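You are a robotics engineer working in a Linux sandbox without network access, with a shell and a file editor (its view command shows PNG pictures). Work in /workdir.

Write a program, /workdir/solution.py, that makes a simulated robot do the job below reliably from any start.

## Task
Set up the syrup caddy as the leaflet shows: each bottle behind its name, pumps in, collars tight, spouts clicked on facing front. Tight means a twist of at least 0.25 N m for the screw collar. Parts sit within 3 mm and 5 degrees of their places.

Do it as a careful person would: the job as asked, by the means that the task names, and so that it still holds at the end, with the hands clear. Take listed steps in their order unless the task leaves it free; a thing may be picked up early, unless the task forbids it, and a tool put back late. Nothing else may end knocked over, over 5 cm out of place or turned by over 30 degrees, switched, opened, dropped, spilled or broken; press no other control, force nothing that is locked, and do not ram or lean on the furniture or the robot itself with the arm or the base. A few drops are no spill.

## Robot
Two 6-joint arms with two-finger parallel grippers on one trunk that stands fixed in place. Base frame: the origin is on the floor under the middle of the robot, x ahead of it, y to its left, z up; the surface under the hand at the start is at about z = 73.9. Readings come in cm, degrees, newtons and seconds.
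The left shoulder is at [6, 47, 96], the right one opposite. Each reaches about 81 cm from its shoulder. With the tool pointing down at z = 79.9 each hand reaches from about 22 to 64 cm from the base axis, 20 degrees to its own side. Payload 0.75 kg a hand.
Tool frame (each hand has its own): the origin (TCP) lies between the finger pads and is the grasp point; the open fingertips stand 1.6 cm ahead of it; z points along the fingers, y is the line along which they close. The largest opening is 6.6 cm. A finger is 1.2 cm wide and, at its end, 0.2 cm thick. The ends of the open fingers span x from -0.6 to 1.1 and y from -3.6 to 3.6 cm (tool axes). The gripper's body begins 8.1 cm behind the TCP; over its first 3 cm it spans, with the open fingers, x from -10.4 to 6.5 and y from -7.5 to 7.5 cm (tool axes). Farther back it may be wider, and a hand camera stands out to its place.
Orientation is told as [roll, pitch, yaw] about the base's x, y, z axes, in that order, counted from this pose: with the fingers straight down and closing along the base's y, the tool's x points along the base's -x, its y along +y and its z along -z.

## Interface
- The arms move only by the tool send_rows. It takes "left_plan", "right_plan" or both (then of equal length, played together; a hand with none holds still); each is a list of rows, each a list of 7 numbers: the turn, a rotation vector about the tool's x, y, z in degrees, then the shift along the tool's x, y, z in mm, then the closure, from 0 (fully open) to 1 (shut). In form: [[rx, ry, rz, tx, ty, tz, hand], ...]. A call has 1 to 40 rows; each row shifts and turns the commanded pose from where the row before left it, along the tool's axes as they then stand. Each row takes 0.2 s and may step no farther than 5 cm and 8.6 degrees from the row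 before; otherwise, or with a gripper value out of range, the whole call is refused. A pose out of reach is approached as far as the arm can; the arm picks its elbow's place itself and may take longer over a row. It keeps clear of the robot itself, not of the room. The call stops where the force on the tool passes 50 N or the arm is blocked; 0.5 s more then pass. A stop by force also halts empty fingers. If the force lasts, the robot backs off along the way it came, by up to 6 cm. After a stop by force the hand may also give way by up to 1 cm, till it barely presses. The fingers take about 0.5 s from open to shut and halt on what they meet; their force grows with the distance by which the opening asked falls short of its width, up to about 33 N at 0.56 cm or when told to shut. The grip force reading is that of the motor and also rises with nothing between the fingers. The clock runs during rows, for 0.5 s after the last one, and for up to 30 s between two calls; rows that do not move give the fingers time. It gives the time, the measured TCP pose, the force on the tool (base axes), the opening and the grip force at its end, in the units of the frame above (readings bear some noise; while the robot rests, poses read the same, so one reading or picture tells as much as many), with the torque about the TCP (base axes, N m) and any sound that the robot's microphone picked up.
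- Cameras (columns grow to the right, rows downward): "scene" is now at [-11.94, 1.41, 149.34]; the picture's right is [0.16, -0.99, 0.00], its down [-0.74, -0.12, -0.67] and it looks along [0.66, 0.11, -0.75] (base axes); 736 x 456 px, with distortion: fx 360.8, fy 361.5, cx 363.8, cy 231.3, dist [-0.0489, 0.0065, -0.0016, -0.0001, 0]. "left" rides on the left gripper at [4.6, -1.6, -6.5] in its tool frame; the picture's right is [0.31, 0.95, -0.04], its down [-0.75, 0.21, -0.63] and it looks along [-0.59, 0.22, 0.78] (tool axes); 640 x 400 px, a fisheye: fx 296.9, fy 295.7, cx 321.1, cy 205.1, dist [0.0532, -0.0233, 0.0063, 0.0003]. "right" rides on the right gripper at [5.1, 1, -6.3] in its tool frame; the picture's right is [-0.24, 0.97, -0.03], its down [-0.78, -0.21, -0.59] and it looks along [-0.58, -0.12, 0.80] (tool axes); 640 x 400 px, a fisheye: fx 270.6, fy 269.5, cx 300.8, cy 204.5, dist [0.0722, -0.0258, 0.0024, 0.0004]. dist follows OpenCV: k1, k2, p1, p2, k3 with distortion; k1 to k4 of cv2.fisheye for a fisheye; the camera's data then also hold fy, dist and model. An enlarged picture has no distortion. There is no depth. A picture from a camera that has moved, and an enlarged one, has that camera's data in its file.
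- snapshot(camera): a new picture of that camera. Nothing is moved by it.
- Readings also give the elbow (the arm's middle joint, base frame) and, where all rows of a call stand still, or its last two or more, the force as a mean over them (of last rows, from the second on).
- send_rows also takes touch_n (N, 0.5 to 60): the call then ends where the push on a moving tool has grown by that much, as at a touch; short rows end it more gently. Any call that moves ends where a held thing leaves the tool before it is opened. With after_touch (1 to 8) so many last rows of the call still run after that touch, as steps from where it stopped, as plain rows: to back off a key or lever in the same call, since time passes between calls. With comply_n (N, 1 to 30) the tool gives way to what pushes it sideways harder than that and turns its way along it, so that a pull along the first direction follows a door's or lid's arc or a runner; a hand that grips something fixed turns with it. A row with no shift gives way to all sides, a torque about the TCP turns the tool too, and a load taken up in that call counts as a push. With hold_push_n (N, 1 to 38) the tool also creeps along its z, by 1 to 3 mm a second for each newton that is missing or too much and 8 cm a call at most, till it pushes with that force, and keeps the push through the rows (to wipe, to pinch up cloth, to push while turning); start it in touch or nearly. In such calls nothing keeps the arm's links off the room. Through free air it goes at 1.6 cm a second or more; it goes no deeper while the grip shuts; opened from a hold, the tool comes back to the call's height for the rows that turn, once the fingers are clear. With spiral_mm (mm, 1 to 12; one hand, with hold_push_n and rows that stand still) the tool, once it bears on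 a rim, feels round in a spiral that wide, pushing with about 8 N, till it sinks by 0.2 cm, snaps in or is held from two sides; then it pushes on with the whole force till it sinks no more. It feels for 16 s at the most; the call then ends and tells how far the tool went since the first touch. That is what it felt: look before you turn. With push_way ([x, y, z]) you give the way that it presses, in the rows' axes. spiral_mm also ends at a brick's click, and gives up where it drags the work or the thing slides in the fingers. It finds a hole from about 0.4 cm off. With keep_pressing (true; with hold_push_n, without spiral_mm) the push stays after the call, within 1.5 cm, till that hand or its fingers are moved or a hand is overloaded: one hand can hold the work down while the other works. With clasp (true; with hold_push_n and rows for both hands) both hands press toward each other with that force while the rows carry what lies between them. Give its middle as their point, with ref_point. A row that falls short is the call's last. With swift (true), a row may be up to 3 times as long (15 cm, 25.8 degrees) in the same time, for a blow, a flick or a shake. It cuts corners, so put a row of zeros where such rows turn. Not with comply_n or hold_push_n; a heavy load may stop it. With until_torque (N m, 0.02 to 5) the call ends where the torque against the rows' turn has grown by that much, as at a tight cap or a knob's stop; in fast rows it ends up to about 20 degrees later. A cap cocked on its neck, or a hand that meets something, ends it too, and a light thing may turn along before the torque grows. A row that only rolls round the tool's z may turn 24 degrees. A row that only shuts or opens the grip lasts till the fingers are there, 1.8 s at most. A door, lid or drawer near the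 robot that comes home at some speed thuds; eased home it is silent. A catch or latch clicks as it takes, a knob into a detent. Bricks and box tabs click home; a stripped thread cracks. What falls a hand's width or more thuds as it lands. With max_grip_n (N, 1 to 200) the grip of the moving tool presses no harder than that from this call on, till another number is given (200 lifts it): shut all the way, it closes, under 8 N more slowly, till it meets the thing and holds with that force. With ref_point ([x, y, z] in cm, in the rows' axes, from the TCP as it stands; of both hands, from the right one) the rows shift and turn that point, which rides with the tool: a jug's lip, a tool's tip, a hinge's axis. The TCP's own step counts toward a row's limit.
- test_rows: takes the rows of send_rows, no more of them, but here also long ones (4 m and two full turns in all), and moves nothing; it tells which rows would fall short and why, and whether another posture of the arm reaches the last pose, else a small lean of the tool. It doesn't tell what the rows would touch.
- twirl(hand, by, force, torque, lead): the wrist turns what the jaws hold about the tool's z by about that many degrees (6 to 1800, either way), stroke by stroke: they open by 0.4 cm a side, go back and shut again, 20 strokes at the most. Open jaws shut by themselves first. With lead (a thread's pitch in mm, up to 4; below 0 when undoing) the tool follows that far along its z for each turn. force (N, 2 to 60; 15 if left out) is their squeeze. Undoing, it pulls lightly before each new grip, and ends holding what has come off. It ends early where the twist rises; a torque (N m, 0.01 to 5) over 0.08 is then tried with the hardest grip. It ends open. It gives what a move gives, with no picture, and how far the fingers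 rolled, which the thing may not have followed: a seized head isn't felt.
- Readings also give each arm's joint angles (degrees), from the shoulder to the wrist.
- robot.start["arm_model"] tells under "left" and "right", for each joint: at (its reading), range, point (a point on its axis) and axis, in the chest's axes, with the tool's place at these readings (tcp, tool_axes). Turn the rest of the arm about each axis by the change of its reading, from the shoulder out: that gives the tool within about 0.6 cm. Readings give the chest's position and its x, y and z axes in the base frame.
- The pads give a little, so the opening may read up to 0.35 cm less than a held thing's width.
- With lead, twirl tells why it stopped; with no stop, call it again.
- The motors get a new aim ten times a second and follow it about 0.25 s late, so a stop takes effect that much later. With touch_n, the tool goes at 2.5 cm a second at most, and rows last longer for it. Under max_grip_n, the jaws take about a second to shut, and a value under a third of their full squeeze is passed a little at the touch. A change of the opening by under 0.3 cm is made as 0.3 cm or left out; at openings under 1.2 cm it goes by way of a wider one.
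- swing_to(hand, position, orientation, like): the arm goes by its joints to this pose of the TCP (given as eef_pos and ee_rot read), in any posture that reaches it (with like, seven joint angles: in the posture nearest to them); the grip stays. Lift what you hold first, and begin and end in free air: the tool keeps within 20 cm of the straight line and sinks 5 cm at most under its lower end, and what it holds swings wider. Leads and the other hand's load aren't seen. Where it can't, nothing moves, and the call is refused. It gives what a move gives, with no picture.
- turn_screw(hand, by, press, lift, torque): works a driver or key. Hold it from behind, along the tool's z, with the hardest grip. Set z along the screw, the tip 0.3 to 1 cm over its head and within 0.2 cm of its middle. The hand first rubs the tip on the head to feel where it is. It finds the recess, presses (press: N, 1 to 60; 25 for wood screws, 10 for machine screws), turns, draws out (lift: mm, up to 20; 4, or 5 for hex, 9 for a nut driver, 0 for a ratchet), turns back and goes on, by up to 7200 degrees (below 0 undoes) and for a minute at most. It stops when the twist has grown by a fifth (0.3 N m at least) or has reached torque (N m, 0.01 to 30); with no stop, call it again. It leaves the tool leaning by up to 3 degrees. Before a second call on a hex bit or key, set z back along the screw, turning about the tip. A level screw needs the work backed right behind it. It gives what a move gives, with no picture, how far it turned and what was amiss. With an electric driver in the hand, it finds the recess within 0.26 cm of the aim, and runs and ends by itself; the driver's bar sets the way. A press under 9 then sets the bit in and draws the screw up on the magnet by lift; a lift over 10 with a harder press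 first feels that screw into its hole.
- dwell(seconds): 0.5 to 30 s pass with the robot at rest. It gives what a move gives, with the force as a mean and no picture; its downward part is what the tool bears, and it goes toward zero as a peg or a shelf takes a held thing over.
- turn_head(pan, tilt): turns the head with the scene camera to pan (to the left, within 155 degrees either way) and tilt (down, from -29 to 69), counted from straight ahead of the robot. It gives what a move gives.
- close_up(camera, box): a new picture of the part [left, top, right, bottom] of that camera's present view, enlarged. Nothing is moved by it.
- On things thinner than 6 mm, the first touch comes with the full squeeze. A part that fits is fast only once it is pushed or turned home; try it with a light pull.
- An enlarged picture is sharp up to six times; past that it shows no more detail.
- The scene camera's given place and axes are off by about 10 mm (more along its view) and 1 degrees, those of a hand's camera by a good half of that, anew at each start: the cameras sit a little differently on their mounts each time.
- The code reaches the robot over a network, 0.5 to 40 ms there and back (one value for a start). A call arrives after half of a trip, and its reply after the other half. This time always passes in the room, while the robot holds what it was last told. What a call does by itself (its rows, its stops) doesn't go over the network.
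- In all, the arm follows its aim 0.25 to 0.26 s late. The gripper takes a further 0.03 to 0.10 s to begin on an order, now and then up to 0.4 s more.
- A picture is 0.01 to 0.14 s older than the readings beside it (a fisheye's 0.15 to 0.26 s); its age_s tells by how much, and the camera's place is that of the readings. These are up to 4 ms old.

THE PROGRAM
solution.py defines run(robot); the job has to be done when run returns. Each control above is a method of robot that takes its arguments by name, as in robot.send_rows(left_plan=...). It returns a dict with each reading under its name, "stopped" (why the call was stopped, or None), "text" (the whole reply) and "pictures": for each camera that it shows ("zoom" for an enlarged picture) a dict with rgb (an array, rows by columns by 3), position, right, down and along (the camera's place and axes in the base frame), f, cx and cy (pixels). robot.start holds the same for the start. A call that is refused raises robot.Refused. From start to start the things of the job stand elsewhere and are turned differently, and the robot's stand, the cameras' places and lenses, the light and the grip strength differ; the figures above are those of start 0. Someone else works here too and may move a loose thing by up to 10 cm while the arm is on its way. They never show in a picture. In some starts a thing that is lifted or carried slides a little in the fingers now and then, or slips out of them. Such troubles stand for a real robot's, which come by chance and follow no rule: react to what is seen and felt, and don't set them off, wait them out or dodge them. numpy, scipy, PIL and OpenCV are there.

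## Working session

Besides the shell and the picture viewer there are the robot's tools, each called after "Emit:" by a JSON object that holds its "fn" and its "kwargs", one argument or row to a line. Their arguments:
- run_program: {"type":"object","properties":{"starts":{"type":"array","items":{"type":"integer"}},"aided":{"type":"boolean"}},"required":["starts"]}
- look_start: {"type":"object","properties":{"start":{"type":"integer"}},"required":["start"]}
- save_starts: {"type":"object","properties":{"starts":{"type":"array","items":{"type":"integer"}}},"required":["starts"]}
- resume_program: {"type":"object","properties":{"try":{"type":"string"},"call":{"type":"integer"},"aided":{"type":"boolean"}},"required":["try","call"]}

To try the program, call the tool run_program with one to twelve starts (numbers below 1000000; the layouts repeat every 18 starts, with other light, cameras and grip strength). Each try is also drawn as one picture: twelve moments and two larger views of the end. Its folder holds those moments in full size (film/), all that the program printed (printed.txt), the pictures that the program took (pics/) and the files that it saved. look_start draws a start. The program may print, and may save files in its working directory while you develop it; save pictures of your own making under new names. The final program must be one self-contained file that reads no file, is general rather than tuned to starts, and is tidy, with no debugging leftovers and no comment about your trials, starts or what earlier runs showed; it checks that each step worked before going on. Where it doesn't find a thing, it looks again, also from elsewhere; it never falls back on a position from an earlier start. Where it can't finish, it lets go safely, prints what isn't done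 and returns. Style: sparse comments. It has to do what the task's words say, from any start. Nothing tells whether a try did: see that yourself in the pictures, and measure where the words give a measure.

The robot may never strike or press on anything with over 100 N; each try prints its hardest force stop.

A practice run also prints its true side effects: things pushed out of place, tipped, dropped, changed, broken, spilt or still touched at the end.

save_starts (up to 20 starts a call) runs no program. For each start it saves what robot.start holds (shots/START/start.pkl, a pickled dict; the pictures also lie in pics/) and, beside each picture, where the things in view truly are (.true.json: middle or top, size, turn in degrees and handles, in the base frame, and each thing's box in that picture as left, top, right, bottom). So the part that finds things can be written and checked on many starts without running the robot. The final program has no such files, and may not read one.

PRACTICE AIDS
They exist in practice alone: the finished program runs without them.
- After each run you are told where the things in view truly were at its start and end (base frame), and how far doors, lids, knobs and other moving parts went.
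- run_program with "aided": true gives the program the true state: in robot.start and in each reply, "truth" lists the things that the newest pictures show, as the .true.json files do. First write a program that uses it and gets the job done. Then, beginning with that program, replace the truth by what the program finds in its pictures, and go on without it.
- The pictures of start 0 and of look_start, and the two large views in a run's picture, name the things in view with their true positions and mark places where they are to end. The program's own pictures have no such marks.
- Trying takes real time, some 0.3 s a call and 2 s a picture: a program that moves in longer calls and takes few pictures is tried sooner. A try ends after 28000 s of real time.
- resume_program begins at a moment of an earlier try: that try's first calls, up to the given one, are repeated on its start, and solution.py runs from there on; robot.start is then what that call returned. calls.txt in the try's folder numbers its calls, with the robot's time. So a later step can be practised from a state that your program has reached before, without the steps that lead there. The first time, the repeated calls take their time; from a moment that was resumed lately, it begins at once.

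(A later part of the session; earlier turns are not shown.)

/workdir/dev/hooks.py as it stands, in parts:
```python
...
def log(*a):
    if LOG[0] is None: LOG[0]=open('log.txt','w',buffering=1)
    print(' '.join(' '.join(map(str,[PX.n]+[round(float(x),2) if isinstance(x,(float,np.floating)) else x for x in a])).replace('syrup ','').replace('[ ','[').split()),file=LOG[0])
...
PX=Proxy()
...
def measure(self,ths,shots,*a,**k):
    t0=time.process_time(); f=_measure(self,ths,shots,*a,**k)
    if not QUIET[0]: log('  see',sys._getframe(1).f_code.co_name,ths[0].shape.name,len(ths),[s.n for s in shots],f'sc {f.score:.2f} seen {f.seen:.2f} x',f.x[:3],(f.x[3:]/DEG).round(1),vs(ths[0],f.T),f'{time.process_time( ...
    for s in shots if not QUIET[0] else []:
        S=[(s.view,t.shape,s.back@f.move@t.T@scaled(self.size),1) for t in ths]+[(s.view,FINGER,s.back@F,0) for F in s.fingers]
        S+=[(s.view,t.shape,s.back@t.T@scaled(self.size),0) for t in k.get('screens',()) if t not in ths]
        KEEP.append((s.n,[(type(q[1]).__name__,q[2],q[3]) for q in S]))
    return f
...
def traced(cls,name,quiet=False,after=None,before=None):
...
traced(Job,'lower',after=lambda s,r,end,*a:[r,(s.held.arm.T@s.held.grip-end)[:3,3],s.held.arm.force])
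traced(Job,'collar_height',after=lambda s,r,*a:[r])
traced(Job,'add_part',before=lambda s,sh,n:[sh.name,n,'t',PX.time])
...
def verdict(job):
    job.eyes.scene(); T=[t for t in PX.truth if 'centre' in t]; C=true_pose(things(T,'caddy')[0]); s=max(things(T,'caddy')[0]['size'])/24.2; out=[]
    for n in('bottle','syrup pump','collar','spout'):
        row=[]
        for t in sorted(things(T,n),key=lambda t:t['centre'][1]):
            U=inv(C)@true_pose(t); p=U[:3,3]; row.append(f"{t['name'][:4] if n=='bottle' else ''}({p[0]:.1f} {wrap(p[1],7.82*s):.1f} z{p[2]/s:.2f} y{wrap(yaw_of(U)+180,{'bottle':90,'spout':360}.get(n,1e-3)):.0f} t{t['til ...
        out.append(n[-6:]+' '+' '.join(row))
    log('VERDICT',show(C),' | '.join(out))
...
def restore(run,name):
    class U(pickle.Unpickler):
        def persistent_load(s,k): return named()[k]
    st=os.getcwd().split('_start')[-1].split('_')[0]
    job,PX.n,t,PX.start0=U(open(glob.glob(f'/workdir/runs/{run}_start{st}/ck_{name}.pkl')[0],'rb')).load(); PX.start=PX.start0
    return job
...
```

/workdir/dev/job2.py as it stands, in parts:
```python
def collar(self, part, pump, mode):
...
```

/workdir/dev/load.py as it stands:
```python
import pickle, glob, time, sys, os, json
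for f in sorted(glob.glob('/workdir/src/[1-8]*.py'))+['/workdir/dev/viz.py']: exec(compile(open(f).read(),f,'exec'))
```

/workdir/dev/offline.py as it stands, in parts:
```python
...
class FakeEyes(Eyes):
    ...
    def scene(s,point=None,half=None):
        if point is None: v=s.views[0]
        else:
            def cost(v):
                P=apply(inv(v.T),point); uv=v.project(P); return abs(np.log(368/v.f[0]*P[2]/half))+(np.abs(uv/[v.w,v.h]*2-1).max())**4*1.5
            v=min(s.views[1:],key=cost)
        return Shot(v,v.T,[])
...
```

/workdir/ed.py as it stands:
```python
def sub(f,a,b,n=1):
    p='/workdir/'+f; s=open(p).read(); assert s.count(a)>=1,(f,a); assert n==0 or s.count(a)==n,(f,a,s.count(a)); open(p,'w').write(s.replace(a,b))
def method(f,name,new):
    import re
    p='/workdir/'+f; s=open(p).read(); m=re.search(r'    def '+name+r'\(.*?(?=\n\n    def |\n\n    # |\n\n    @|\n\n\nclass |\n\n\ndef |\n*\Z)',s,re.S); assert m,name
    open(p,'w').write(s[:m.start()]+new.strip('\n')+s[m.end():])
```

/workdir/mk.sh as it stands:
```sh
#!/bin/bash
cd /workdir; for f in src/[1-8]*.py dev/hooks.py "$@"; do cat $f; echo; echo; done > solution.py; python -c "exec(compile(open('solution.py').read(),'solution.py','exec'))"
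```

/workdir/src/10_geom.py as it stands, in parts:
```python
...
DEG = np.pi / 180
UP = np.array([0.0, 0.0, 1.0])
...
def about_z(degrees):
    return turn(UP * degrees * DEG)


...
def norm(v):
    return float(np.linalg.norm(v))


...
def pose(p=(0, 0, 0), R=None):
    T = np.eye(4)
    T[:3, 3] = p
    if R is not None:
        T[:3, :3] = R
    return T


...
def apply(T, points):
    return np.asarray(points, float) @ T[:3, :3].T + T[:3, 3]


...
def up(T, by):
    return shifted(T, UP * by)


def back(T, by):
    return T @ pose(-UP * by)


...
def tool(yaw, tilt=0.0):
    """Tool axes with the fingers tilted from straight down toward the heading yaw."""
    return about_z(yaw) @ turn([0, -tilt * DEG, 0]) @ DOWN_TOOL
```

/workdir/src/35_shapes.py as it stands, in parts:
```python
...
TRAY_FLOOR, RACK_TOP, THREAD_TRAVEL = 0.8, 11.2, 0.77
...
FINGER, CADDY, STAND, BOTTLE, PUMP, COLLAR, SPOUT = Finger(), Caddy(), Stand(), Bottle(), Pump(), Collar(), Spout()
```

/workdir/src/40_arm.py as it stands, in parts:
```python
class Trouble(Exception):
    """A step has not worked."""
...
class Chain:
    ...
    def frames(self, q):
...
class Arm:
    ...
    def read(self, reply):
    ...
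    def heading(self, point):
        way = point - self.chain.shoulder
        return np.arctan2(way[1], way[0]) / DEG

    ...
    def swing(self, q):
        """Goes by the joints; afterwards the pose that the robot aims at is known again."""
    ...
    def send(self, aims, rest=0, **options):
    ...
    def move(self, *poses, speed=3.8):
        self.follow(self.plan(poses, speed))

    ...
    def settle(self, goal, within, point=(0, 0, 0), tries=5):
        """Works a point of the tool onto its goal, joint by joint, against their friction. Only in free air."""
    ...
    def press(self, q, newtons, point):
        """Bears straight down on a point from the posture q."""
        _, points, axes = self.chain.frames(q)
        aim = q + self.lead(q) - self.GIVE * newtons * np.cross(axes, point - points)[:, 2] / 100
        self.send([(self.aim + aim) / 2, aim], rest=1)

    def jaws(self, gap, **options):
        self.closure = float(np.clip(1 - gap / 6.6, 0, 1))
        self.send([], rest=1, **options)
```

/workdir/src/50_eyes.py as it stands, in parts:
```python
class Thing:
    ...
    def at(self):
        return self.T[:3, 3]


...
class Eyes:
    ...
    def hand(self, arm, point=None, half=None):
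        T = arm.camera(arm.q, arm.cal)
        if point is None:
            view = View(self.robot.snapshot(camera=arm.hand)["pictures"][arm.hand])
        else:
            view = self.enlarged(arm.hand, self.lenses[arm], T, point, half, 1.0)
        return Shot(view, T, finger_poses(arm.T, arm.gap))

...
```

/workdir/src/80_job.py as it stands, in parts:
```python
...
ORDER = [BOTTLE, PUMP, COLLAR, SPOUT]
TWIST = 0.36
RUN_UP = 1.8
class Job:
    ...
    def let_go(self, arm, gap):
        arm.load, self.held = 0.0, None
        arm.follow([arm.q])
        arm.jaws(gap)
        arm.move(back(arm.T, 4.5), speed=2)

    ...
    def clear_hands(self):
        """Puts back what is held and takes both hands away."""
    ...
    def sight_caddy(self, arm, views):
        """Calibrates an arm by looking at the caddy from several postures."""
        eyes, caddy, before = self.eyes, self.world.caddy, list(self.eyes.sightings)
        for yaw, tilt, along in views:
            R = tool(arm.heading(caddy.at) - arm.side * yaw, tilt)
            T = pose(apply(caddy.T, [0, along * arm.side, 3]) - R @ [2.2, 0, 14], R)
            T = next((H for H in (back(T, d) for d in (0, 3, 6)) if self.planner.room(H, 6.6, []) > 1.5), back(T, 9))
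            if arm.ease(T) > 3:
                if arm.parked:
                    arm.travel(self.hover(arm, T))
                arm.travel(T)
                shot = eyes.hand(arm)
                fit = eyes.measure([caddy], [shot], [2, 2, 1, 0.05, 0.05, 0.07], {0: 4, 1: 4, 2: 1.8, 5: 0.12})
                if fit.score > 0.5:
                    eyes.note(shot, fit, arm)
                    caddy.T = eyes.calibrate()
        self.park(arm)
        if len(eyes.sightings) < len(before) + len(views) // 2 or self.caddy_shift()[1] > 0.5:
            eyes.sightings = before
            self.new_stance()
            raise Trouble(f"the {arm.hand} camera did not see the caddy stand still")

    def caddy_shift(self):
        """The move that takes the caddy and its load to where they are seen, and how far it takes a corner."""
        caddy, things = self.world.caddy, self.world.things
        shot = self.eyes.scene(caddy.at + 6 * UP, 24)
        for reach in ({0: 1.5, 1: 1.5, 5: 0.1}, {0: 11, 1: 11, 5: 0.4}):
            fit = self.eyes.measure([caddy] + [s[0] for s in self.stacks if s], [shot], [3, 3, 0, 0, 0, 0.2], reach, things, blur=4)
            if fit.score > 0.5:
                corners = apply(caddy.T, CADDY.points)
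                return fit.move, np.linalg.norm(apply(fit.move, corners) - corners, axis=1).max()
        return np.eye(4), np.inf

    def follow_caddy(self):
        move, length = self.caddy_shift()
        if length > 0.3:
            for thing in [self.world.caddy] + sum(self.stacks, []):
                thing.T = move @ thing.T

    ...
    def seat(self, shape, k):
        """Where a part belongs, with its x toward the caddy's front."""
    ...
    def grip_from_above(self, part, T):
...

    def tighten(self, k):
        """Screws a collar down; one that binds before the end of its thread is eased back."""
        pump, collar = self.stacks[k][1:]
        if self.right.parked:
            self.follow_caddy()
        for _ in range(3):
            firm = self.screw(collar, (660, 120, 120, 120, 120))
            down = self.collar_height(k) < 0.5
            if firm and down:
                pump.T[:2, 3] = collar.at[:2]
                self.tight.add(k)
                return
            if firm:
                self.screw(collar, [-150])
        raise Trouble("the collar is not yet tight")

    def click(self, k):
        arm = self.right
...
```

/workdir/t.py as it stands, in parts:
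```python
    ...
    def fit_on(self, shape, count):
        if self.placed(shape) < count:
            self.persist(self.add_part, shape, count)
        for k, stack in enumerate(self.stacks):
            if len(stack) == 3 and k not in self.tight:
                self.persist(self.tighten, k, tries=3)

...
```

```bash
cd /workdir && cat src/60_world.py src/70_plan.py; cat dev/ov.py
```

```text
@functools.lru_cache(maxsize=None)
def hand_points(gap):
    """Points that fill the gripper, in the tool's frame, and the room that each of them should have."""
    layers = [(1.6, -0.1, 0.9, 0, 0.25), (0.8, -0.4, 1.0, 0.1, 0.6), (0, -0.7, 1.2, 0.15, 0.9),
              (-1.1, -1.1, 1.4, 0.25, 1.4), (-2.3, -2.1, 1.8, 0.4, 3.3), (-4, -2.1, 1.9, 0.5, 3.5), (-6, -2.8, 1.9, 0.7, 3.5)]
    finger = np.vstack([lattice([x0, gap / 2 + y0, z], [x1, gap / 2 + y1, z], 1.2) for z, x0, x1, y0, y1 in layers])
    points = np.vstack([finger, finger * [1, -1, 1], lattice([-2.5, -7.5, -11], [2, 7.5, -8.1], 2.3),
                        lattice([4, -3, -9], [6.7, 3, -5.2], 2), lattice([-10.8, -2.6, -12], [-4.5, 2.6, -8.1], 2.2),
                        hoops((4.5, -14), (4.5, -18), (5, -23))])
    return points, np.clip(0.3 + 0.18 * (1.6 - points[:, 2]), 0.3, 1.8)


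class World:
    """Knows where the things on the table are, and finds them in the scene camera's pictures."""

    def __init__(self, eyes):
        self.eyes, self.things = eyes, []
        self.caddy = self.stand = None

    def core(self, thing):
        return apply(thing.T, thing.shape.core * self.eyes.size)

    def toned(self, shot, colour, tone):
        """Where a colour, judged against the table's, is black (DARK), white (LIGHT), table or wood (TINT), or no table."""
        pixels = shot.view.smooth[::6, ::6].reshape(-1, 3)
        table = np.median(pixels[np.argsort(pixels[:, 0] - pixels[:, 2])[:len(pixels) // 4]], 0)
        red, green, blue = np.moveaxis((colour + 5) / (table + 5), -1, 0)
        warmth = np.log(red / blue)
        if tone == DARK:
            return (red < 0.9) & (blue < 0.6) & (red - blue < 0.3)
        if tone == LIGHT:
            return (red > 1.25) & (green > 0.9) & (warmth > 0.15) & (warmth < 0.85)
        if tone == TINT:
            return (warmth < 0.2) | (warmth > 0.85)
        return (warmth > 0.18) | (green > 1.3 * blue)

    def distances(self, points, but=()):
        """How far each point lies from the nearest thing or the table."""
        size = self.eyes.size
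        least = points[:, 2] - self.eyes.table
        for thing in self.things:
            local = apply(inv(thing.T), points) / size
            near = np.abs(local).max(1) < np.abs(thing.shape.points).max() + 4
            if thing not in but and near.any():
                found = [solid.distance(local[near]) * size for solid in thing.shape.solids]
                least[near] = np.min(found + [least[near]], 0)
        return least

    def free_table(self):
        """A function that tells how far points lie inside the bare table, with the caddy thought away."""
        shot, table = self.eyes.scene(), self.eyes.table
        cells = lattice([20, -50, table], [70, 50, table], 0.5)
        local = inv(self.caddy.T @ scaled(self.eyes.size))
        bare = ~self.toned(shot, shot.colour(cells), ANY)
        bare |= hidden(CADDY.solids, apply(local, shot.T[:3, 3]), apply(local, cells), 0.8)
        bare = cv2.medianBlur(bare.reshape(101, 201).astype(np.uint8), 3)
        depth = 0.5 * (cv2.distanceTransform(bare, cv2.DIST_L2, 5) - cv2.distanceTransform(1 - bare, cv2.DIST_L2, 5))
        return lambda points: depth[tuple(np.rint(np.clip((points[:, :2] - [20, -50]) * 2, 0, [100, 200])).astype(int).T)]

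    def floor(self, shape, at):
        """The height of what a thing would rest on at this place."""
        size = self.eyes.size
        if self.stand and np.abs(apply(inv(self.stand.T), at)[:2] / [10, 11]).max() < size:
            return self.stand.at[2] + TRAY_FLOOR * size
        return self.eyes.table + (0.4 if shape is BOTTLE else 0)

    def laid(self, shape, R, shot, uv):
        """The pose of a thing that rests with these axes and whose core shows at uv."""
        size = self.eyes.size
        core = R @ shape.core * size
        if shape is PUMP and R[2, 2] > 0.9:
            level = self.stand.at[2] + RACK_TOP * size + core[2]
        else:
            height = core[2] - (shape.points @ R[2]).min() * size
            level = self.floor(shape, shot.on_level(uv, self.eyes.table + height)) + height
        return pose(shot.on_level(uv, level) - core, R)

    def patches(self, shot, shape):
        """The middles of patches of the shape's tone that no known thing accounts for."""
        view, size, eye = shot.view, self.eyes.size, shot.T[:3, 3]
        mask = cv2.medianBlur(self.toned(shot, view.smooth, shape.tone).astype(np.uint8), 5) * view.usable
        depth = cv2.distanceTransform(mask, cv2.DIST_L2, 5)
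        per_cm = view.f[0] / apply(shot.back, shot.on_level(np.array([view.w, view.h]) / 2, self.eyes.table))[2]
        found = []
        while depth.max() > per_cm * {ANY: 2, DARK: 0.45, LIGHT: 0.3}[shape.tone]:
            v, u = np.unravel_index(depth.argmax(), depth.shape)
            radius, at = depth[v, u] / per_cm, shot.on_level(np.array([u, v]), self.eyes.table + 1.3)
            cv2.circle(depth, (int(u), int(v)), int(per_cm * max(1.3 * radius, shape.reach)), 0, -1)
            backs = [(t, inv(t.T @ scaled(size))) for t in self.things if t is not self.stand]
            known = any(hidden(t.shape.solids, apply(B, eye), apply(B, [at]), 0.1)[0] for t, B in backs)
            if not known and 19 < at[0] < 88 and abs(at[1]) < 62 and (shape.tone == ANY or radius < 3):
                found.append(np.array([u, v], float))
        return found

    def identify(self, shape, rests, shot, uv, blur):
        """The best fit of the shape, in one of the ways to rest, to what shows at uv."""
        high, lean = (0.4, 0.12) if isinstance(shape, Part) else (4, 0.02)
        spread, fits = [shape.reach, shape.reach, high, lean, lean, 0.15], []
        for rest in rests:
            guesses = [self.laid(shape, R, shot, uv) for R in rest]
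            fits.append(self.eyes.measure([Thing(shape, guesses[0])], [shot], spread,
                                          {0: 1.2 * shape.reach, 1: 1.2 * shape.reach, 5: 0.11},
                                          self.things, guesses=guesses, blur=blur, keep=2))
        return max(fits, key=lambda fit: fit.worth)

    def scan(self, shape, count, rests, wide, closer):
        """Takes in up to count new things of a shape that a picture shows; closer gives a picture of a point."""
        fits = [self.identify(shape, rests, wide, uv, 2 + 0.3 * shape.reach) for uv in self.patches(wide, shape)]
        found = []
        for fit in sorted((f for f in fits if f.score > shape.sure and f.seen > 0.45), key=lambda f: -f.worth):
            thing = Thing(shape, fit.T)
            core = self.core(thing)
            taken = any(norm(self.core(t) - core) < 2.2 for t in self.things if t is not self.stand)
            ground = self.toned(wide, wide.colour(core + hoops((2.8, 0), (3.4, 0))), TINT)
            printed = shape.tone == DARK and core[0] > 55 and ground.mean() < 0.45
            if len(found) < count and not taken and not printed and self.confirm(thing, closer(core)):
                self.things.append(thing)
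                found.append(thing)
        return found

    def confirm(self, thing, shot):
        """A black part has to fit better than the other kind, in every way that these rest."""
        shape, uv = thing.shape, shot.pixel(self.core(thing))
        if shape.tone == DARK:
            fits = {kind: self.identify(kind, [kind.upright] + kind.fallen, shot, uv, 4) for kind in (COLLAR, SPOUT)}
        else:
            fits = {shape: self.identify(shape, [[thing.T[:3, :3]]], shot, uv, 4)}
        thing.T = fits[shape].T
        return fits[shape].score >= max(shape.sure, *(fit.score for fit in fits.values()))

    def hunt(self, shape, count, near):
        """Looks over the table, first near the given y, for more things of a shape."""
        eyes, found = self.eyes, []
        closer = functools.partial(eyes.scene, half=16 if isinstance(shape, Part) else 24)
        for x, y in itertools.product((56, 38), sorted((-32, -2, 28), key=lambda y: abs(y - near))):
            if len(found) < count:
                wide = eyes.scene(np.array([x, y, eyes.table]), 37)
                for rests in ([shape.upright], shape.fallen):
                    if rests and len(found) < count:
                        found += self.scan(shape, count - len(found), rests, wide, closer)
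        return found

    def refresh(self, things):
        """Measures things anew and forgets those that are no longer there."""
        shots = []
        for thing in things:
            corners = apply(thing.T, thing.shape.points * self.eyes.size)
            shot = next((s for s in shots if s.view.sees(s.pixel(corners)).all()), None)
            if shot is None:
                close = [t.at for t in things if norm(t.at - thing.at) < 22]
                shot = self.eyes.scene((np.mean(close, 0) + corners.mean(0)) / 2 + 2 * UP, 23)
                shots.append(shot)
            fit = self.eyes.measure([thing], [shot], [1, 1, 0.05, 0.02, 0.02, 0.1], {0: 0.8, 1: 0.8}, self.things, keep=1)
            if fit.score > thing.shape.sure + 0.05 and fit.seen > 0.4:
                thing.T = fit.T
            elif fit.seen > 0.4:
                self.things.remove(thing)

    def syrup_colour(self, bottle):
        shot = self.eyes.scene(bottle.at, 16)
        T = bottle.T @ scaled(self.eyes.size)
        eye = apply(inv(T), shot.T[:3, 3])
        R = max(map(about_z, BOTTLE.turns), key=lambda R: eye @ R[:, 0])
        patch = np.vstack([lattice([2.5, -1.8, 1.5], [2.5, 1.8, 4.2], 0.5), lattice([2.5, -1.8, 7.8], [2.5, 1.8, 8.8], 0.3)])
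        return np.median(shot.colour(apply(T, patch @ R.T)), 0)

    def name_colours(self):
        shot, T = self.eyes.scene(self.caddy.at, 19), self.caddy.T @ scaled(self.eyes.size)
        plate = lattice([-3.15, -2.4, 1.9], [-3.15, 2.4, 3.9], 0.15)
        return [np.median(shot.colour(apply(T, plate + [0, k * POCKET_PITCH, 0])), 0) for k in (-1, 0, 1)]
def slant_of(T):
    return 180 - lean_of(T)


@functools.lru_cache(maxsize=None)
def holds(shape, size):
    """The tool's poses, in a part's frame, in which the fingers meet nothing but the place to be gripped."""
    proud = shape.points[np.hypot(*shape.points[:, :2].T) > shape.width / 2 + 0.25] * size
    slants = [0, 180] + [s * a for s in (1, -1) for a in (12, 25, 35, 45, 52, 60, 72, 90, 128, 140, 155)]
    found = []
    for slant, yaw in itertools.product(slants, range(0, 360, 10 if shape is SPOUT else 15)):
        R = tool(yaw, slant)
        hold = pose(shape.core * size - R @ shape.pad, R)
        fingers = finger_poses(hold, shape.width * size) + finger_poses(hold, shape.opening)
        if all((FINGER.solids[0].distance(apply(inv(F), proud)) > 0.1).all() for F in fingers):
            found.append(hold)
    return found


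class Planner:
    """Chooses grips and ways that the arms can reach and that leave room round the hand."""

    def __init__(self, world):
        self.world, self.eyes = world, world.eyes

    def room(self, T, gap, but):
        points, wanted = hand_points(gap)
        return (self.world.distances(apply(T, points), but) / wanted).min()

    def comfort(self, arm, T, gap, rise, but):
        """1 where the hand has all the room and reach it needs at T and above it, 0 or less where it has none."""
        room = min(self.room(T, gap, but), self.room(back(T, 2.5), gap, but), self.room(back(T, 5), gap, but), 1.0)
        return room if room <= 0 else min(room, arm.ease(back(T, 5), T, up(T, rise)) / 12)

    def strain(self, arm, T):
        twist = wrap(yaw_of(T[:3, :3] @ DOWN_TOOL) - arm.heading(T[:3, 3]))
        return (twist / 300) ** 2 + 0.3 * abs(T[2, 1]) + 0.2 * max(T[2, 0], 0)

    def lift(self, part):
        """How far a part is raised before it is carried."""
        long = part.shape is PUMP or (part.shape is BOTTLE and lean_of(part.T) > 20)
        return 11.3 * self.eyes.size if long else 3.0

    def choose(self, arms, part, ends, but=()):
        """The best (worth, arm, hold, end pose) to take a part with; ends(hold) lists end poses with their costs."""
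        shape, options = part.shape, []
        for rank, arm in enumerate(arms):
            for i, hold in enumerate(holds(shape, round(self.eyes.size, 2))):
                if slant_of(part.T @ hold) < 50:
                    cost = self.strain(arm, part.T @ hold) + 0.3 * rank
                    options += [(cost + extra + self.strain(arm, end @ hold), arm, i, hold, end) for end, extra in ends(hold)]
        best, taking = (-np.inf, None, None, None), {}
        for cost, arm, i, hold, end in sorted(options, key=lambda option: option[0]):
            if 1 - cost <= best[0]:
                break
            if (arm, i) not in taking:
                taking[arm, i] = self.comfort(arm, part.T @ hold, shape.opening, self.lift(part), [part])
            if taking[arm, i] > 0.25 and taking[arm, i] - cost > best[0] + 0.02:
                comfort = min(taking[arm, i], self.comfort(arm, end @ hold, shape.opening, shape.rise + 2.2, [part, *but]))
                if comfort > 0.25 and comfort - cost > best[0]:
                    best = comfort - cost, arm, hold, end
        return best

    def spots(self, part):
        """Free places on the table: to the right, in the middle and to the left."""
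        depth, found = self.world.free_table(), []
        wanted = 11 if part.shape is PUMP else 8
        for wish in ([33, -33], [45, -4], [35, 22]):
            cells = lattice([wish[0] - 6, wish[1] - 8, self.eyes.table + 30], [wish[0] + 8, wish[1] + 8, self.eyes.table + 30], 2)
            caddy = np.linalg.norm(cells[:, None, :2] - apply(self.world.caddy.T, CADDY.points)[:, :2], axis=2).min(1)
            room = np.minimum(np.minimum(depth(cells) + 2, caddy), wanted)
            best = (room - 0.05 * np.linalg.norm(cells[:, :2] - wish, axis=1)).argmax()
            if room[best] > 0.7 * wanted:
                found.append(cells[best, :2])
        return found

    def rests(self, part, worker, rest, spots):
        """Ends for choose that leave a part on the table, near enough to the given rest to settle into it."""
        shape, size = part.shape, self.eyes.size

        def ends(hold):
            if slant_of(rest[0] @ hold[:3, :3]) > 54:
                return []
            found = []
            for R, spot in itertools.product(rest, spots):
                along = R @ hold[:3, 2]
                short = max(np.arccos(np.clip(-along[2], -1, 1)) - 39 * DEG, 0)
                R = turn(unit(np.cross(UP, along)) * short) @ R
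                bulk = shape.points @ R.T * size
                end = pose([*spot - bulk[:, :2].mean(0), self.eyes.table - bulk[:, 2].min()], R)
                away = unit(spot - worker.chain.shoulder[:2])
                found.append((end, short + norm(spot - worker.chain.shoulder[:2]) / 150 + 0.3 * (1 + away @ R[:2, 2])))
            return found

        return ends

    def regrip(self, arms, part):
        """How to lay a part down so that it is nearer to upright, or better to reach."""
        shape, spots, yaws = part.shape, self.spots(part), range(0, 360, 30)
        sides = {BOTTLE: [], PUMP: [resting(84, 0, yaws)], COLLAR: [resting(0, roll, yaws) for roll in (-90, 90)],
                 SPOUT: [resting(12, roll, yaws) for roll in (-90, 90)]}[shape]
        stages = [[] if shape is PUMP else [resting(0, 0, yaws)], sides, [[about_z(yaw) @ part.T[:3, :3] for yaw in yaws]]]
        for stage in stages:
            plans = [self.choose(arms, part, self.rests(part, arms[0], rest, spots)) for rest in stage]
            if any(plan[1] for plan in plans):
                return max(plans, key=lambda plan: plan[0])
        raise Trouble(f"no hand can take the {shape.name} where it lies")

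    def route(self, arm, part, end):
        """The tool's poses on a short, low and clear way to end, with the part in the hand."""
        start, last = arm.T, arm.solve(end)
        if last is None:
            raise Trouble(f"the {arm.hand} arm cannot reach the place of the {part.shape.name}")
        bulk = apply(inv(start) @ part.T, part.shape.points * self.eyes.size)
        asides = [np.zeros(3)] + [about_z(yaw)[:, 0] * 9 for yaw in range(90, 271, 30)]
        ways = []
        for rise, aside, side in itertools.product((0, 4, 8, 12, 17), asides, (1, -1, 0)):
            raised = start[:3, 3] + UP * rise
            over = np.r_[end[:2, 3], max(raised[2], end[2, 3])]
            corners = np.array([start[:3, 3], raised, raised + aside, over + 9 * side * self.world.caddy.T[:3, 0], over, end[:3, 3]])
            reach = np.linalg.norm((corners - arm.chain.shoulder)[:, :2], axis=1)
            stretch = max(reach.max() - max(reach[0], reach[-1], 57), 0)
            ways.append((np.linalg.norm(np.diff(corners, axis=0), axis=1).sum() + rise + 6 * stretch, corners))
        best = np.inf, None
        for cost, corners in sorted(ways, key=lambda way: way[0]):
            if cost >= best[0]:
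                break
            points = np.vstack([corners[:1]] + [np.linspace(a, b, int(norm(b - a) / 2.5) + 2)[1:]
                                                for a, b in zip(corners, corners[1:]) if norm(b - a) > 0.01])
            gone = np.cumsum(np.linalg.norm(np.diff(points, axis=0) * [1, 1, 0.2], axis=1))
            poses = []
            for point, share in zip(points[1:], gone / gone[-1]):
                T = pose(point, arm.chain.forward(arm.q + arm.bend(arm.q) + share * (last - arm.q))[:3, :3])
                wanted = min(0.4 + 0.35 * min(norm(point - points[0]), norm(point - points[-1])), 2.2)
                room = min(self.world.distances(apply(T, bulk), [part]).min() / wanted, self.room(T, part.shape.width, [part]))
                cost += 60 * max(1 - room, 0) ** 2
                poses.append(T)
                if cost >= best[0]:
                    break
            if cost < best[0] and arm.ease(*poses) > 1:
                best = cost, poses[:-1] + [end]
        if best[1] is None:
            raise Trouble(f"there is no way to carry the {part.shape.name}")
        return best[1]

    def drag(self):
        """The caddy's poses on its way over bare table to where both hands reach it well."""
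        depth, caddy = self.world.free_table(), self.world.caddy
        foot, now = CADDY.points * self.eyes.size, np.r_[caddy.at[:2], yaw_of(caddy.T)]

        def stance(state):
            return pose([*state[:2], self.eyes.table], about_z(state[2]))

        def cost(way):
            states = np.vstack([np.linspace(now, way[0], 10), np.linspace(*way, 6)])
            rubs = sum(max(2 - depth(apply(stance(state), foot)).min(), 0) ** 2 for state in states)
            return rubs + 0.2 * (norm((way[0] - now)[:2]) + norm((way[1] - way[0])[:2])) + norm(way[1][:2] - WORK_PLACE)

        pull = np.clip(now[0] - 39, 1, 14)
        ways = [(now + [-pull, pull * np.tan(veer * DEG), -share * now[2]], np.r_[WORK_PLACE + shift, 0])
                for veer in range(-45, 46, 5) for share in (0, 0.5, 1) for shift in ([0, 0], [0, -4], [-3, 0], [0, 3])]
        return [stance(state) for state in min(ways, key=cost)]
# usage: ov.py RUN ncols scale n1 n2 ...   draws the fitted outlines on a run's pictures
exec(open('/workdir/dev/load.py').read())
def load_view(run,n):
    calls=[int(l.split()[0]) for l in open(f'/workdir/runs/{run}/calls.txt') if 'snapshot' in l or 'close_up' in l]
    fs=sorted([f for f in glob.glob(f'/workdir/runs/{run}/pics/*.png') if not f.split('/')[-1].startswith('000')],key=lambda f:int(f.split('/')[-1].split('_')[0]))
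    f=dict(zip(calls[::-1],fs[::-1]))[n]; pic=json.load(open(f[:-3]+'json')); pic['rgb']=cv2.imread(f)[...,::-1]; return View(pic)
def shape_named(n): return [v for v in globals().values() if isinstance(v,Shape) and type(v).__name__==n][0]
if __name__=='__main__':
    run=sys.argv[1]; K=pickle.load(open(f'/workdir/runs/{run}/fits.pkl','rb')); ims=[]; k=float(sys.argv[3])
    if os.path.exists('/workdir/pics/a.png'): os.remove('/workdir/pics/a.png')
    for a in sys.argv[4:]:
        n=int(a.rstrip('r')); v=load_view(run,n); im=cv2.resize(v.rgb[...,::-1].astype(np.uint8),None,fx=k,fy=k,interpolation=cv2.INTER_AREA)
        for m,S in K:
            if m!=n or a.endswith('r'): continue
            for o in outlines([(v,shape_named(a),M,w) for a,M,w in S],5):
                off,good=o.match(np.zeros(len(o.uv)),1.0)
                for (x,y),g in zip(o.uv,good): cv2.circle(im,(int(((x+.5)*k-.5)*16),int(((y+.5)*k-.5)*16)),18,(0,255,255) if g>.2 else (255,0,255),-1,cv2.LINE_AA,4)
        cv2.putText(im,str(n),(3,14),0,.5,(0,0,0),3); cv2.putText(im,str(n),(3,14),0,.5,(0,255,255)); ims.append(im)
    grid(ims,int(sys.argv[2]),'/workdir/pics/a.png')
```

```bash
cd /workdir && grep -n -E "CHECKPOINT|twirl|TIGHTEN|collar_height|PRINT" runs/015_start6/log.txt | cut -c1-330 | head -40; echo; grep -n -E "CHECKPOINT collar|twirl|TIGHTEN|collar_height [0-9]|PRINT" runs/015_start7/log.txt | cut -c1-330 | head -40; cat src/10_geom.py
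```

```text
84:124 CHECKPOINT bottle1
105:154 CHECKPOINT bottle2
126:189 CHECKPOINT bottle3
147:223 CHECKPOINT pump1
169:258 CHECKPOINT pump2
191:292 CHECKPOINT pump3
213:325 CHECKPOINT collar1
228:344 PRINT add_part: the seat of the collar is not where it was seen
256:390 TIGHTEN 2
259:397 twirl {'fingers rolled': 513.0, 'strokes': 8}
260:398 twirl {'fingers rolled': 120.0, 'strokes': 2}
261:399 twirl {'stopped': 'the twist at the wrist rose to the torque asked for', 'fingers rolled': 22.0, 'strokes': 2}
263:404 see collar_height collar 1 [404] sc 0.53 seen 0.68 x [0.09 -0.11 -0.66] [0.2 -0.1 0. ] [30.57 1.4 86.44] yaw -179.5 lean 0.2 | true [30.6 1.4 86.5] yaw -179 tilt 0 0.1s
264:404 collar_height 0.01 0.2s
265:404 CHECKPOINT collar2
286:436 TIGHTEN 1
289:441 twirl {'fingers rolled': 660.0, 'strokes': 5}
290:442 twirl {'stopped': 'the twist at the wrist rose to the torque asked for', 'fingers rolled': 91.0, 'strokes': 3}
292:447 see collar_height collar 1 [447] sc 0.24 seen 0.83 x [-0.23 0.3 0.17] [-0. -0.3 0. ] [26.81 -5.5 87.27] yaw 154.4 lean 0.4 | true [28.3 -4.9 86.5] yaw 139 tilt 0 0.1s
293:447 PRINT tighten: the collar is not to be seen on its bottle
294:450 TIGHTEN 1
299:460 twirl {'stopped': 'the grip shut on nothing', 'fingers rolled': 25.0, 'strokes': 1}
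301:465 see collar_height collar 1 [465] sc 0.21 seen 0.79 x [-0.26 0.31 -0.07] [-0.4 0.1 0. ] [26.77 -5.5 87.03] yaw 154.4 lean 0.4 | true [28.7 -4.2 86.5] yaw 138 tilt 0 0.1s
302:465 PRINT tighten: the collar is not to be seen on its bottle
303:468 TIGHTEN 1
308:477 twirl {'stopped': 'the jaws are shut, and hold nothing', 'fingers rolled': 0.0, 'strokes': 0}
310:482 see collar_height collar 1 [482] sc 0.23 seen 0.80 x [-0.1 -0.16 0.15] [-0.1 0.2 0. ] [26.93 -5.97 87.25] yaw 154.4 lean 0.1 | true [28.8 -4.3 86.5] yaw 138 tilt 0 0.1s
311:482 PRINT tighten: the collar is not to be seen on its bottle
313:485 CHECKPOINT end

212:323 CHECKPOINT collar1
232:355 TIGHTEN 2
235:360 twirl {'stopped': 'the twist at the wrist rose to the torque asked for', 'fingers rolled': 515.0, 'strokes': 6}
238:365 collar_height 0.26 0.2s
239:365 CHECKPOINT collar2
260:396 TIGHTEN 1
263:402 twirl {'fingers rolled': 660.0, 'strokes': 5}
264:403 twirl {'stopped': 'the twist at the wrist rose to the torque asked for', 'fingers rolled': 12.0, 'strokes': 2}
267:408 collar_height 0.21 0.2s
268:408 CHECKPOINT collar3
288:440 TIGHTEN 0
291:445 twirl {'fingers rolled': 660.0, 'strokes': 5}
292:446 twirl {'stopped': 'the twist at the wrist rose to the torque asked for', 'fingers rolled': 17.0, 'strokes': 2}
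295:451 collar_height 0.22 0.1s
import functools
import itertools

import cv2
import numpy as np
from scipy.optimize import least_squares
from scipy.spatial import ConvexHull
from scipy.spatial.transform import Rotation

DEG = np.pi / 180
UP = np.array([0.0, 0.0, 1.0])
DOWN_TOOL = np.diag([-1.0, 1.0, -1.0])


def turn(v):
    return cv2.Rodrigues(np.array(v, float))[0]


def turn_of(R):
    return Rotation.from_matrix(R).as_rotvec()


def about_z(degrees):
    return turn(UP * degrees * DEG)


def unit(v):
    return v / (np.linalg.norm(v, axis=-1, keepdims=True) + 1e-12)


def norm(v):
    return float(np.linalg.norm(v))


def wrap(angle, period=360.0):
    return (angle + period / 2) % period - period / 2


def pose(p=(0, 0, 0), R=None):
    T = np.eye(4)
    T[:3, 3] = p
    if R is not None:
        T[:3, :3] = R
    return T


def inv(T):
    return np.linalg.inv(T)


def apply(T, points):
    return np.asarray(points, float) @ T[:3, :3].T + T[:3, 3]


def step(x):
    """The small motion given by three shifts and a rotation vector."""
    return pose(x[:3], turn(x[3:6]))


def scaled(s):
    return np.diag([s, s, s, 1.0])


def shifted(T, by):
    return pose(by) @ T


def up(T, by):
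    return shifted(T, UP * by)


def back(T, by):
    return T @ pose(-UP * by)


def yaw_of(T):
    return np.arctan2(T[1, 0] - T[0, 1], T[0, 0] + T[1, 1]) / DEG


def lean_of(T):
    return np.arccos(np.clip(T[2, 2], -1, 1)) / DEG


def tool(yaw, tilt=0.0):
    """Tool axes with the fingers tilted from straight down toward the heading yaw."""
    return about_z(yaw) @ turn([0, -tilt * DEG, 0]) @ DOWN_TOOL
```

```bash
cd /workdir && cat > dev/main6.py <<'E'
def screw(self, collar, turns):
    arm, stop = self.right, None
    self.grip_from_above(collar, pose(collar.at + UP * 1.7, tool(arm.heading(collar.at))))
    for by in turns:
        if not stop:
            reply = self.robot.twirl(hand=arm.hand, by=by, lead=4 if by > 0 else -4, torque=0.12, force=15)
            stop = arm.read(reply)["stopped"]
    def st(tag):
        c=[t for t in PX.truth if 'caddy' in t['name']]
        log(tag,'roll',arm.q[5]/DEG,'aim',arm.aim[5]/DEG,'mz',arm.moment@arm.T[:3,2],'F',arm.force,'at',arm.T[:3,3]-collar.at,'gap',arm.gap,'caddy',c[0]['yaw'] if c else None,[t['yaw'] for t in PX.truth if ('collar' in t['name'] or 'bottle' in t['name']) and norm(np.array(t['centre'][:2])-collar.at[:2])<2])
    st('after twirl')
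    arm.closure=1-5.0/6.6
    arm.swing(arm.q); st('swing')
    arm.jaws(5.0)
    T=pose([*collar.at[:2],self.seat(COLLAR,1)[2,3]-THREAD_TRAVEL*self.eyes.size+1.8],tool(arm.heading(collar.at)+30))
    arm.move(T,speed=4); arm.settle(T,0.09,tries=3); st('back')
    arm.jaws(0); st('shut')
    arm.press(arm.q.copy(),15,collar.at); st('press')
    for i in range(25):
        arm.send([arm.aim+np.eye(6)[5]*SG(arm)*3*DEG],rest=2); self.eyes.scene(); st('turn')
        if abs(arm.moment@arm.T[:3,2])>0.6: break
    arm.swing(arm.q); st('relax')
    self.let_go(arm, 5.5)
    return True
def SG(arm):
    T,_,axes=arm.chain.frames(arm.q); return np.sign(axes[5]@T[:3,2])
Job.screw=screw
def main(robot):
    job=restore('015','collar2')
    job.fit_on(COLLAR,2)
    job.clear_hands(); verdict(job)
E
./mk.sh dev/main6.py; grep -n "^40[3-5]" runs/015_start6/calls.txt
```

```text
403:403 729.5 s send_rows
404:404 729.5 s close_up
405:405 731.8 s send_rows
```

Emit:
{"fn": "resume_program", "kwargs": {
  "try": "015_start6",
  "call": 404,
  "aided": true
}}

```text
start 6: the program ran to its end; ended at 876 s after 76 calls; force stops 0; side effects: syrups caddy is still touched; picture: runs/018_start6/film.png
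truly, at the start (base frame, cm): syrup caddy middle [56.1, -9.1, 77.4], turned -72.0 degrees; palm sugar syrup bottle middle [52.9, 10.4, 81.6], turned -51.0 degrees; syrup pump middle [59.7, -28.3, 83.1], turned -44.0 degrees; rose syrup bottle middle [49.2, 25.9, 81.6], turned -124.0 degrees; syrup pump middle [61.4, -34.2, 83.1], turned -172.0 degrees; melon syrup bottle middle [50.8, 18.2, 81.6], turned -147.0 degrees; syrup pump middle [63.2, -40.2, 83.1], turned -47.0 degrees; screw collar middle [54.1, -27.7, 76.5], turned 46.0 degrees; pump spout middle [47.2, -31.9, 76.9], turned 94.0 degrees; screw collar middle [56.0, -34.9, 76.5], turned 76.0 degrees; pump spout middle [47.7, -38.7, 76.9], turned -136.0 degrees; screw collar middle [56.4, -43.0, 76.5], turned 146.0 degrees; pump spout middle [49.7, -45.7, 76.9], turned 141.0 degrees; bottle board middle [50.8, 18.2, 75.4], turned -78.0 degrees; pump stand middle [54.9, -36.1, 80.6], turned -74.0 degrees
truly, at the end (base frame, cm): syrup caddy middle [26.9, -5.6, 77.4], turned -128.0 degrees; palm sugar syrup bottle middle [31.9, 0.7, 81.8], turned -128.0 degrees; syrup pump middle [31.9, 0.7, 84.5], turned -28.0 degrees; rose syrup bottle middle [26.9, -5.6, 81.8], turned 139.0 degrees; syrup pump middle [27.0, -5.6, 84.5], turned 177.0 degrees; melon syrup bottle middle [22.0, -11.9, 81.8], turned 142.0 degrees; syrup pump middle [22.1, -11.8, 84.5], turned -19.0 degrees; screw collar middle [31.9, 0.7, 87.4], turned 169.0 degrees; pump spout middle [47.2, -31.9, 76.9], turned 94.0 degrees; screw collar middle [26.9, -5.6, 87.4], turned 136.0 degrees; pump spout middle [47.8, -38.6, 76.9], turned -136.0 degrees; screw collar middle [56.4, -42.9, 76.5], turned 146.0 degrees; pump spout middle [49.8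, -45.6, 76.9], turned 141.0 degrees; napkin middle [49.3, 45.0, 76.7], its own corners [[49.5, 43.2, 74.8], [53.7, 35.9, 75.9], [51.4, 34.3, 74.8], [38.5, 53.3, 74.8]], 31% lying open; pump stand middle [55.0, -36.0, 80.6], turned -73.0 degrees
```

```bash
cd /workdir && sed -n '/TIGHTEN/,$p' runs/018_start6/log.txt | cut -c1-230 | head -60
```

```text
435 TIGHTEN 1
439 glide [[-4 3 6] [-5 -18 -2] [2 12 13]]
440 settle [0.01 -0.01 0.11] 0.0s
441 twirl {'stopped': 'the twist at the wrist rose to the torque asked for', 'fingers rolled': 611.0, 'strokes': 6}
441 after twirl roll 30.26 aim -0.01 mz -0.01 F [-1.9 -1.9 -0.3] at [0.15 0.08 1.88] gap 5.35 caddy -123.0 [148.0, 165.0]
442 swing roll 30.24 aim 30.26 mz 0.02 F [-0.9 0.1 -0.7] at [0.12 0.06 1.89] gap 5.35 caddy -123.0 [148.0, 165.0]
443 jaws 5.0 5.05 0.0s
445 settle [-0.03 -0.01 0.05] 0.0s
445 back roll -29.75 aim -29.72 mz 0.01 F [0.4 0. -0.5] at [-0.03 -0.01 1.18] gap 5.05 caddy -123.0 [148.0, 165.0]
446 jaws 0 3.4 0.0s
446 shut roll -29.79 aim -29.72 mz -0.06 F [-1.1 -1.2 -0.7] at [-0.03 -0.01 1.18] gap 3.4 caddy -123.0 [148.0, 165.0]
447 press 15 [-0.9 -2.4 13.1] [-0.05 -0.04 0.02] [27.02 -5.84 88.27] 0.0s
447 press roll -29.77 aim -29.79 mz -0.02 F [-0.9 -2.4 13.1] at [-0.01 -0.02 1.17] gap 3.4 caddy -123.0 [148.0, 165.0]
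449 turn roll -27.4 aim -26.79 mz -0.08 F [-0.5 -1.7 13.4] at [-0.01 -0.01 1.16] gap 3.4 caddy -123.0 [148.0, 163.0]
451 turn roll -24.42 aim -23.79 mz -0.08 F [-0.6 -1.9 12.2] at [-0.02 -0.01 1.15] gap 3.4 caddy -123.0 [148.0, 160.0]
453 turn roll -21.75 aim -20.79 mz -0.06 F [-0.3 -1.9 11.4] at [-0.02 -0.01 1.14] gap 3.4 caddy -123.0 [148.0, 157.0]
455 turn roll -18.86 aim -17.79 mz -0.07 F [-0.9 -0.7 12.5] at [-0.03 0. 1.15] gap 3.4 caddy -123.0 [146.0, 154.0]
457 turn roll -15.78 aim -14.79 mz -0.14 F [0.4 0.1 12.1] at [-0.04 0. 1.14] gap 3.4 caddy -123.0 [144.0, 151.0]
459 turn roll -13.52 aim -11.79 mz -0.23 F [-1. -0.8 10.6] at [-0.04 0.01 1.15] gap 3.4 caddy -123.0 [144.0, 149.0]
461 turn roll -11.44 aim -8.79 mz -0.36 F [-0.6 0. 11.9] at [-0.04 0.01 1.15] gap 3.4 caddy -123.0 [144.0, 147.0]
463 turn roll -9.24 aim -5.79 mz -0.43 F [0.9 -0.8 11.7] at [-0.05 0.01 1.14] gap 3.4 caddy -123.0 [144.0, 145.0]
465 turn roll -5.5 aim -2.79 mz -0.38 F [-0.5 -3.2 12.9] at [-0.1 0.04 1.15] gap 3.4 caddy -126.0 [142.0, 141.0]
467 turn roll -3.22 aim 0.21 mz -0.54 F [0.7 1.1 14.9] at [-0.12 0.07 1.15] gap 3.4 caddy -126.0 [141.0, 139.0]
469 turn roll -0.31 aim 3.21 mz -0.51 F [1.2 0.8 10.9] at [-0.09 0.06 1.15] gap 3.4 caddy -128.0 [139.0, 137.0]
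471 turn roll 1.67 aim 6.21 mz -0.65 F [2.6 2.4 12.1] at [-0.09 0.06 1.14] gap 3.4 caddy -128.0 [139.0, 136.0]
472 relax roll 1.78 aim 1.67 mz -0.02 F [-0.9 -0.3 4.3] at [-0.1 0.07 1.15] gap 3.4 caddy -128.0 [139.0, 136.0]
474 jaws 5.5 5.51 0.0s
476 see collar_height collar 1 [476] sc 0.53 seen 0.76 x [-0.14 0.1 -0.54] [0. -0.1 0. ] [26.89 -5.72 86.57] yaw 154.4 lean 0.2 | true [26.9 -5.6 86.5] yaw 136 tilt 0 0.1s
476 collar_height 0.14 0.2s
480 VERDICT [26.9 -5.6 74.8] yaw -38.0 lean 0.0 bottle melo(0.0 0.1 z0.97 y0 t0) rose(-0.0 0.0 z0.97 y-3 t0) palm(0.1 -0.0 z0.97 y0 t0) | p pump (0.0 0.2 z12.58 y-0 t0) (0.1 0.1 z12.58 y0 t0) (0.1 -0.0 z12.58 y-0 t0) | collar (46.
480 END real 221.27 cpu 3.61
```

```bash
cd /workdir && cat > t.py <<'E'
from ed import *
J='src/80_job.py'; A='src/40_arm.py'
sub(J,'TWIST = 0.36','TWIST = 0.42')
method(J,'caddy_shift','''
    def caddy_shift(self):
        """The move that takes the caddy and its load to where they are seen, and how far it takes a corner."""
        caddy, things = self.world.caddy, self.world.things
        shot = self.eyes.scene(caddy.at + 6 * UP, 24)
        for far, yaws in ((1.5, [0]), (11, range(-60, 61, 12))):
            fit = self.eyes.measure([caddy] + [s[0] for s in self.stacks if s], [shot], [3, 3, 0, 0, 0, 0.2], {0: far, 1: far, 5: 0.1},
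                                    things, guesses=[caddy.T @ pose(R=about_z(yaw)) for yaw in yaws], blur=4)
            if fit.score > 0.5:
                corners = apply(caddy.T, CADDY.points)
                return fit.move, np.linalg.norm(apply(fit.move, corners) - corners, axis=1).max()
        return np.eye(4), np.inf
''')
method(J,'collar_height','''
    def thread_left(self, k):
        """How far the collar stands above the end of its thread."""
        return self.stacks[k][2].at[2] - self.seat(COLLAR, k)[2, 3] + THREAD_TRAVEL * self.eyes.size

    def see_collar(self, collar):
        fit = self.eyes.measure([collar], [self.eyes.hand(self.right, collar.at, 6)], [0.15, 0.15, 0.5, 0.02, 0.02, 0],
                                {0: 0.4, 1: 0.4, 2: 1.2}, self.world.things, blur=4)
        if fit.score < 0.35:
            raise Trouble("the collar is not to be seen on its bottle")
        collar.T = fit.T
''')
method(J,'screw','''
    def spin(self, collar, by):
        arm = self.right
        self.grip_from_above(collar, pose(collar.at + UP * 1.7, tool(arm.heading(collar.at))))
        arm.read(self.robot.twirl(hand=arm.hand, by=by, lead=4 if by > 0 else -4))
        collar.T = up(collar.T, -0.4 * by / 360)
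        arm.swing(arm.q)
        self.let_go(arm, 5.5)
        self.see_collar(collar)

    def wring(self, k):
        """Turns a collar in slow strokes, bearing down so that the caddy stays put; tells whether it took the full twist."""
        arm, collar, firm = self.right, self.stacks[k][2], False
        T = pose(collar.at + UP * (1.7 - self.thread_left(k) / 2), tool(arm.heading(collar.at) + 60))
        self.grip_from_above(collar, T)
        for _ in range(6):
            arm.jaws(0)
            if abs(arm.gap - COLLAR.width * self.eyes.size) > 0.35:
                raise Trouble("the fingers missed the collar")
            q = arm.q.copy()
            arm.press(q, 18, collar.at)
            if not arm.roll(120, until_torque=0.2):
                for i, newtons in enumerate(np.linspace(20, 32, 12)):
                    arm.press(np.r_[q[:5], arm.aim[5]], newtons, collar.at)
                    arm.roll(2 if i else 5)
                    firm = -arm.moment @ arm.told[:3, 2] > TWIST - 0.007 * i
                    if firm:
                        break
            arm.swing(np.r_[q[:5], arm.q[5]])
            arm.jaws(5.0)
            if firm:
                break
            arm.move(T)
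            arm.settle(T, 0.09, tries=3)
        self.let_go(arm, 5.5)
        self.see_collar(collar)
        return firm
''')
method(J,'tighten','''
    def tighten(self, k):
        """Screws a collar down; one that binds before the end of its thread is eased back."""
        pump, collar = self.stacks[k][1:]
        if self.right.parked:
            self.follow_caddy()
        for _ in range(3):
            if self.thread_left(k) > 0.6:
                self.spin(collar, 400)
            if self.wring(k):
                if self.thread_left(k) < 0.5:
                    pump.T[:2, 3] = collar.at[:2]
                    self.tight.add(k)
                    return
                self.spin(collar, -150)
        raise Trouble("the collar is not yet tight")
''')
sub(A,'''    def jaws(self, gap, **options):
        self.closure = float(np.clip(1 - gap / 6.6, 0, 1))
        self.send([], rest=1, **options)''','''    def roll(self, degrees, **options):
        """Turns the wrist slowly, the way of a screw going in; tells whether it went all the way."""
        T, _, axes = self.chain.frames(self.q)
        way = np.eye(6)[5] * (axes[5] @ T[:3, 2]) * DEG
        try:
            self.send([self.aim + way * a for a in np.linspace(0, degrees, -(-degrees // 3) + 1)[1:]], **options)
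        except Trouble:
            return False
        return True

    def jaws(self, gap):
        self.closure = float(np.clip(1 - gap / 6.6, 0, 1))
        self.send([], rest=1)''')
sub(J,"arm.roll(2 if i else 5)","arm.roll(2 if i else 5, rest=4)")
sub('dev/hooks.py',"traced(Job,'collar_height',after=lambda s,r,*a:[r])","traced(Job,'wring',after=lambda s,r,k:[r,s.thread_left(k),'caddy',[t['yaw']+90 for t in PX.truth if 'caddy' in t['name']]])\ntraced(Arm,'roll',after=lambda s,r,d:[d,r,s.q[5]/DEG,-s.moment@s.told[:3,2],s.force[2],s.T[2,3]])")
E
python t.py; grep -n "jaws(.*,.*=" src/*.py; cat > dev/main6.py <<'E'
def main(robot):
    job=restore('015','collar1')
    for n in (1,2,3): job.fit_on(COLLAR,n)
    job.clear_hands(); verdict(job)
E
./mk.sh dev/main6.py
```

```text
(no output)
```

Emit:
{"fn": "resume_program", "kwargs": {
  "try": "015_start6",
  "call": 325,
  "aided": true
}}

```text
start 6: the program ran to its end; ended at 1026 s after 240 calls; force stops 0; side effects: none; picture: runs/019_start6/film.png
truly, at the start (base frame, cm): syrup caddy middle [56.1, -9.1, 77.4], turned -72.0 degrees; palm sugar syrup bottle middle [52.9, 10.4, 81.6], turned -51.0 degrees; syrup pump middle [59.7, -28.3, 83.1], turned -44.0 degrees; rose syrup bottle middle [49.2, 25.9, 81.6], turned -124.0 degrees; syrup pump middle [61.4, -34.2, 83.1], turned -172.0 degrees; melon syrup bottle middle [50.8, 18.2, 81.6], turned -147.0 degrees; syrup pump middle [63.2, -40.2, 83.1], turned -47.0 degrees; screw collar middle [54.1, -27.7, 76.5], turned 46.0 degrees; pump spout middle [47.2, -31.9, 76.9], turned 94.0 degrees; screw collar middle [56.0, -34.9, 76.5], turned 76.0 degrees; pump spout middle [47.7, -38.7, 76.9], turned -136.0 degrees; screw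 collar middle [56.4, -43.0, 76.5], turned 146.0 degrees; pump spout middle [49.7, -45.7, 76.9], turned 141.0 degrees; bottle board middle [50.8, 18.2, 75.4], turned -78.0 degrees; pump stand middle [54.9, -36.1, 80.6], turned -74.0 degrees
truly, at the end (base frame, cm): syrup caddy middle [30.5, -6.6, 77.4], turned -90.0 degrees; palm sugar syrup bottle middle [30.5, 1.5, 81.8], turned -92.0 degrees; syrup pump middle [30.4, 1.5, 84.5], turned 3.0 degrees; rose syrup bottle middle [30.5, -6.6, 81.8], turned 178.0 degrees; syrup pump middle [30.5, -6.5, 84.5], turned -148.0 degrees; melon syrup bottle middle [30.5, -14.6, 81.8], turned 178.0 degrees; syrup pump middle [30.5, -14.6, 84.5], turned 15.0 degrees; screw collar middle [30.5, 1.5, 87.4], turned -180.0 degrees; pump spout middle [47.2, -31.9, 76.9], turned 94.0 degrees; screw collar middle [30.5, -6.6, 87.4], turned 165.0 degrees; pump spout middle [47.8, -38.6, 76.9], turned -136.0 degrees; screw collar middle [30.5, -14.6, 87.4], turned -113.0 degrees; pump spout middle [49.8, -45.6, 76.9], turned 141.0 degrees; napkin middle [49.3, 45.0, 76.7], its own corners [[49.5, 43.2, 74.8], [53.7, 35.9, 75.9], [51.4, 34.3, 74.8], [38.5, 53.3, 74.8]], 31% lying open; pump stand middle [55.0, -36.0, 80.6], turned -73.0 degrees
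```

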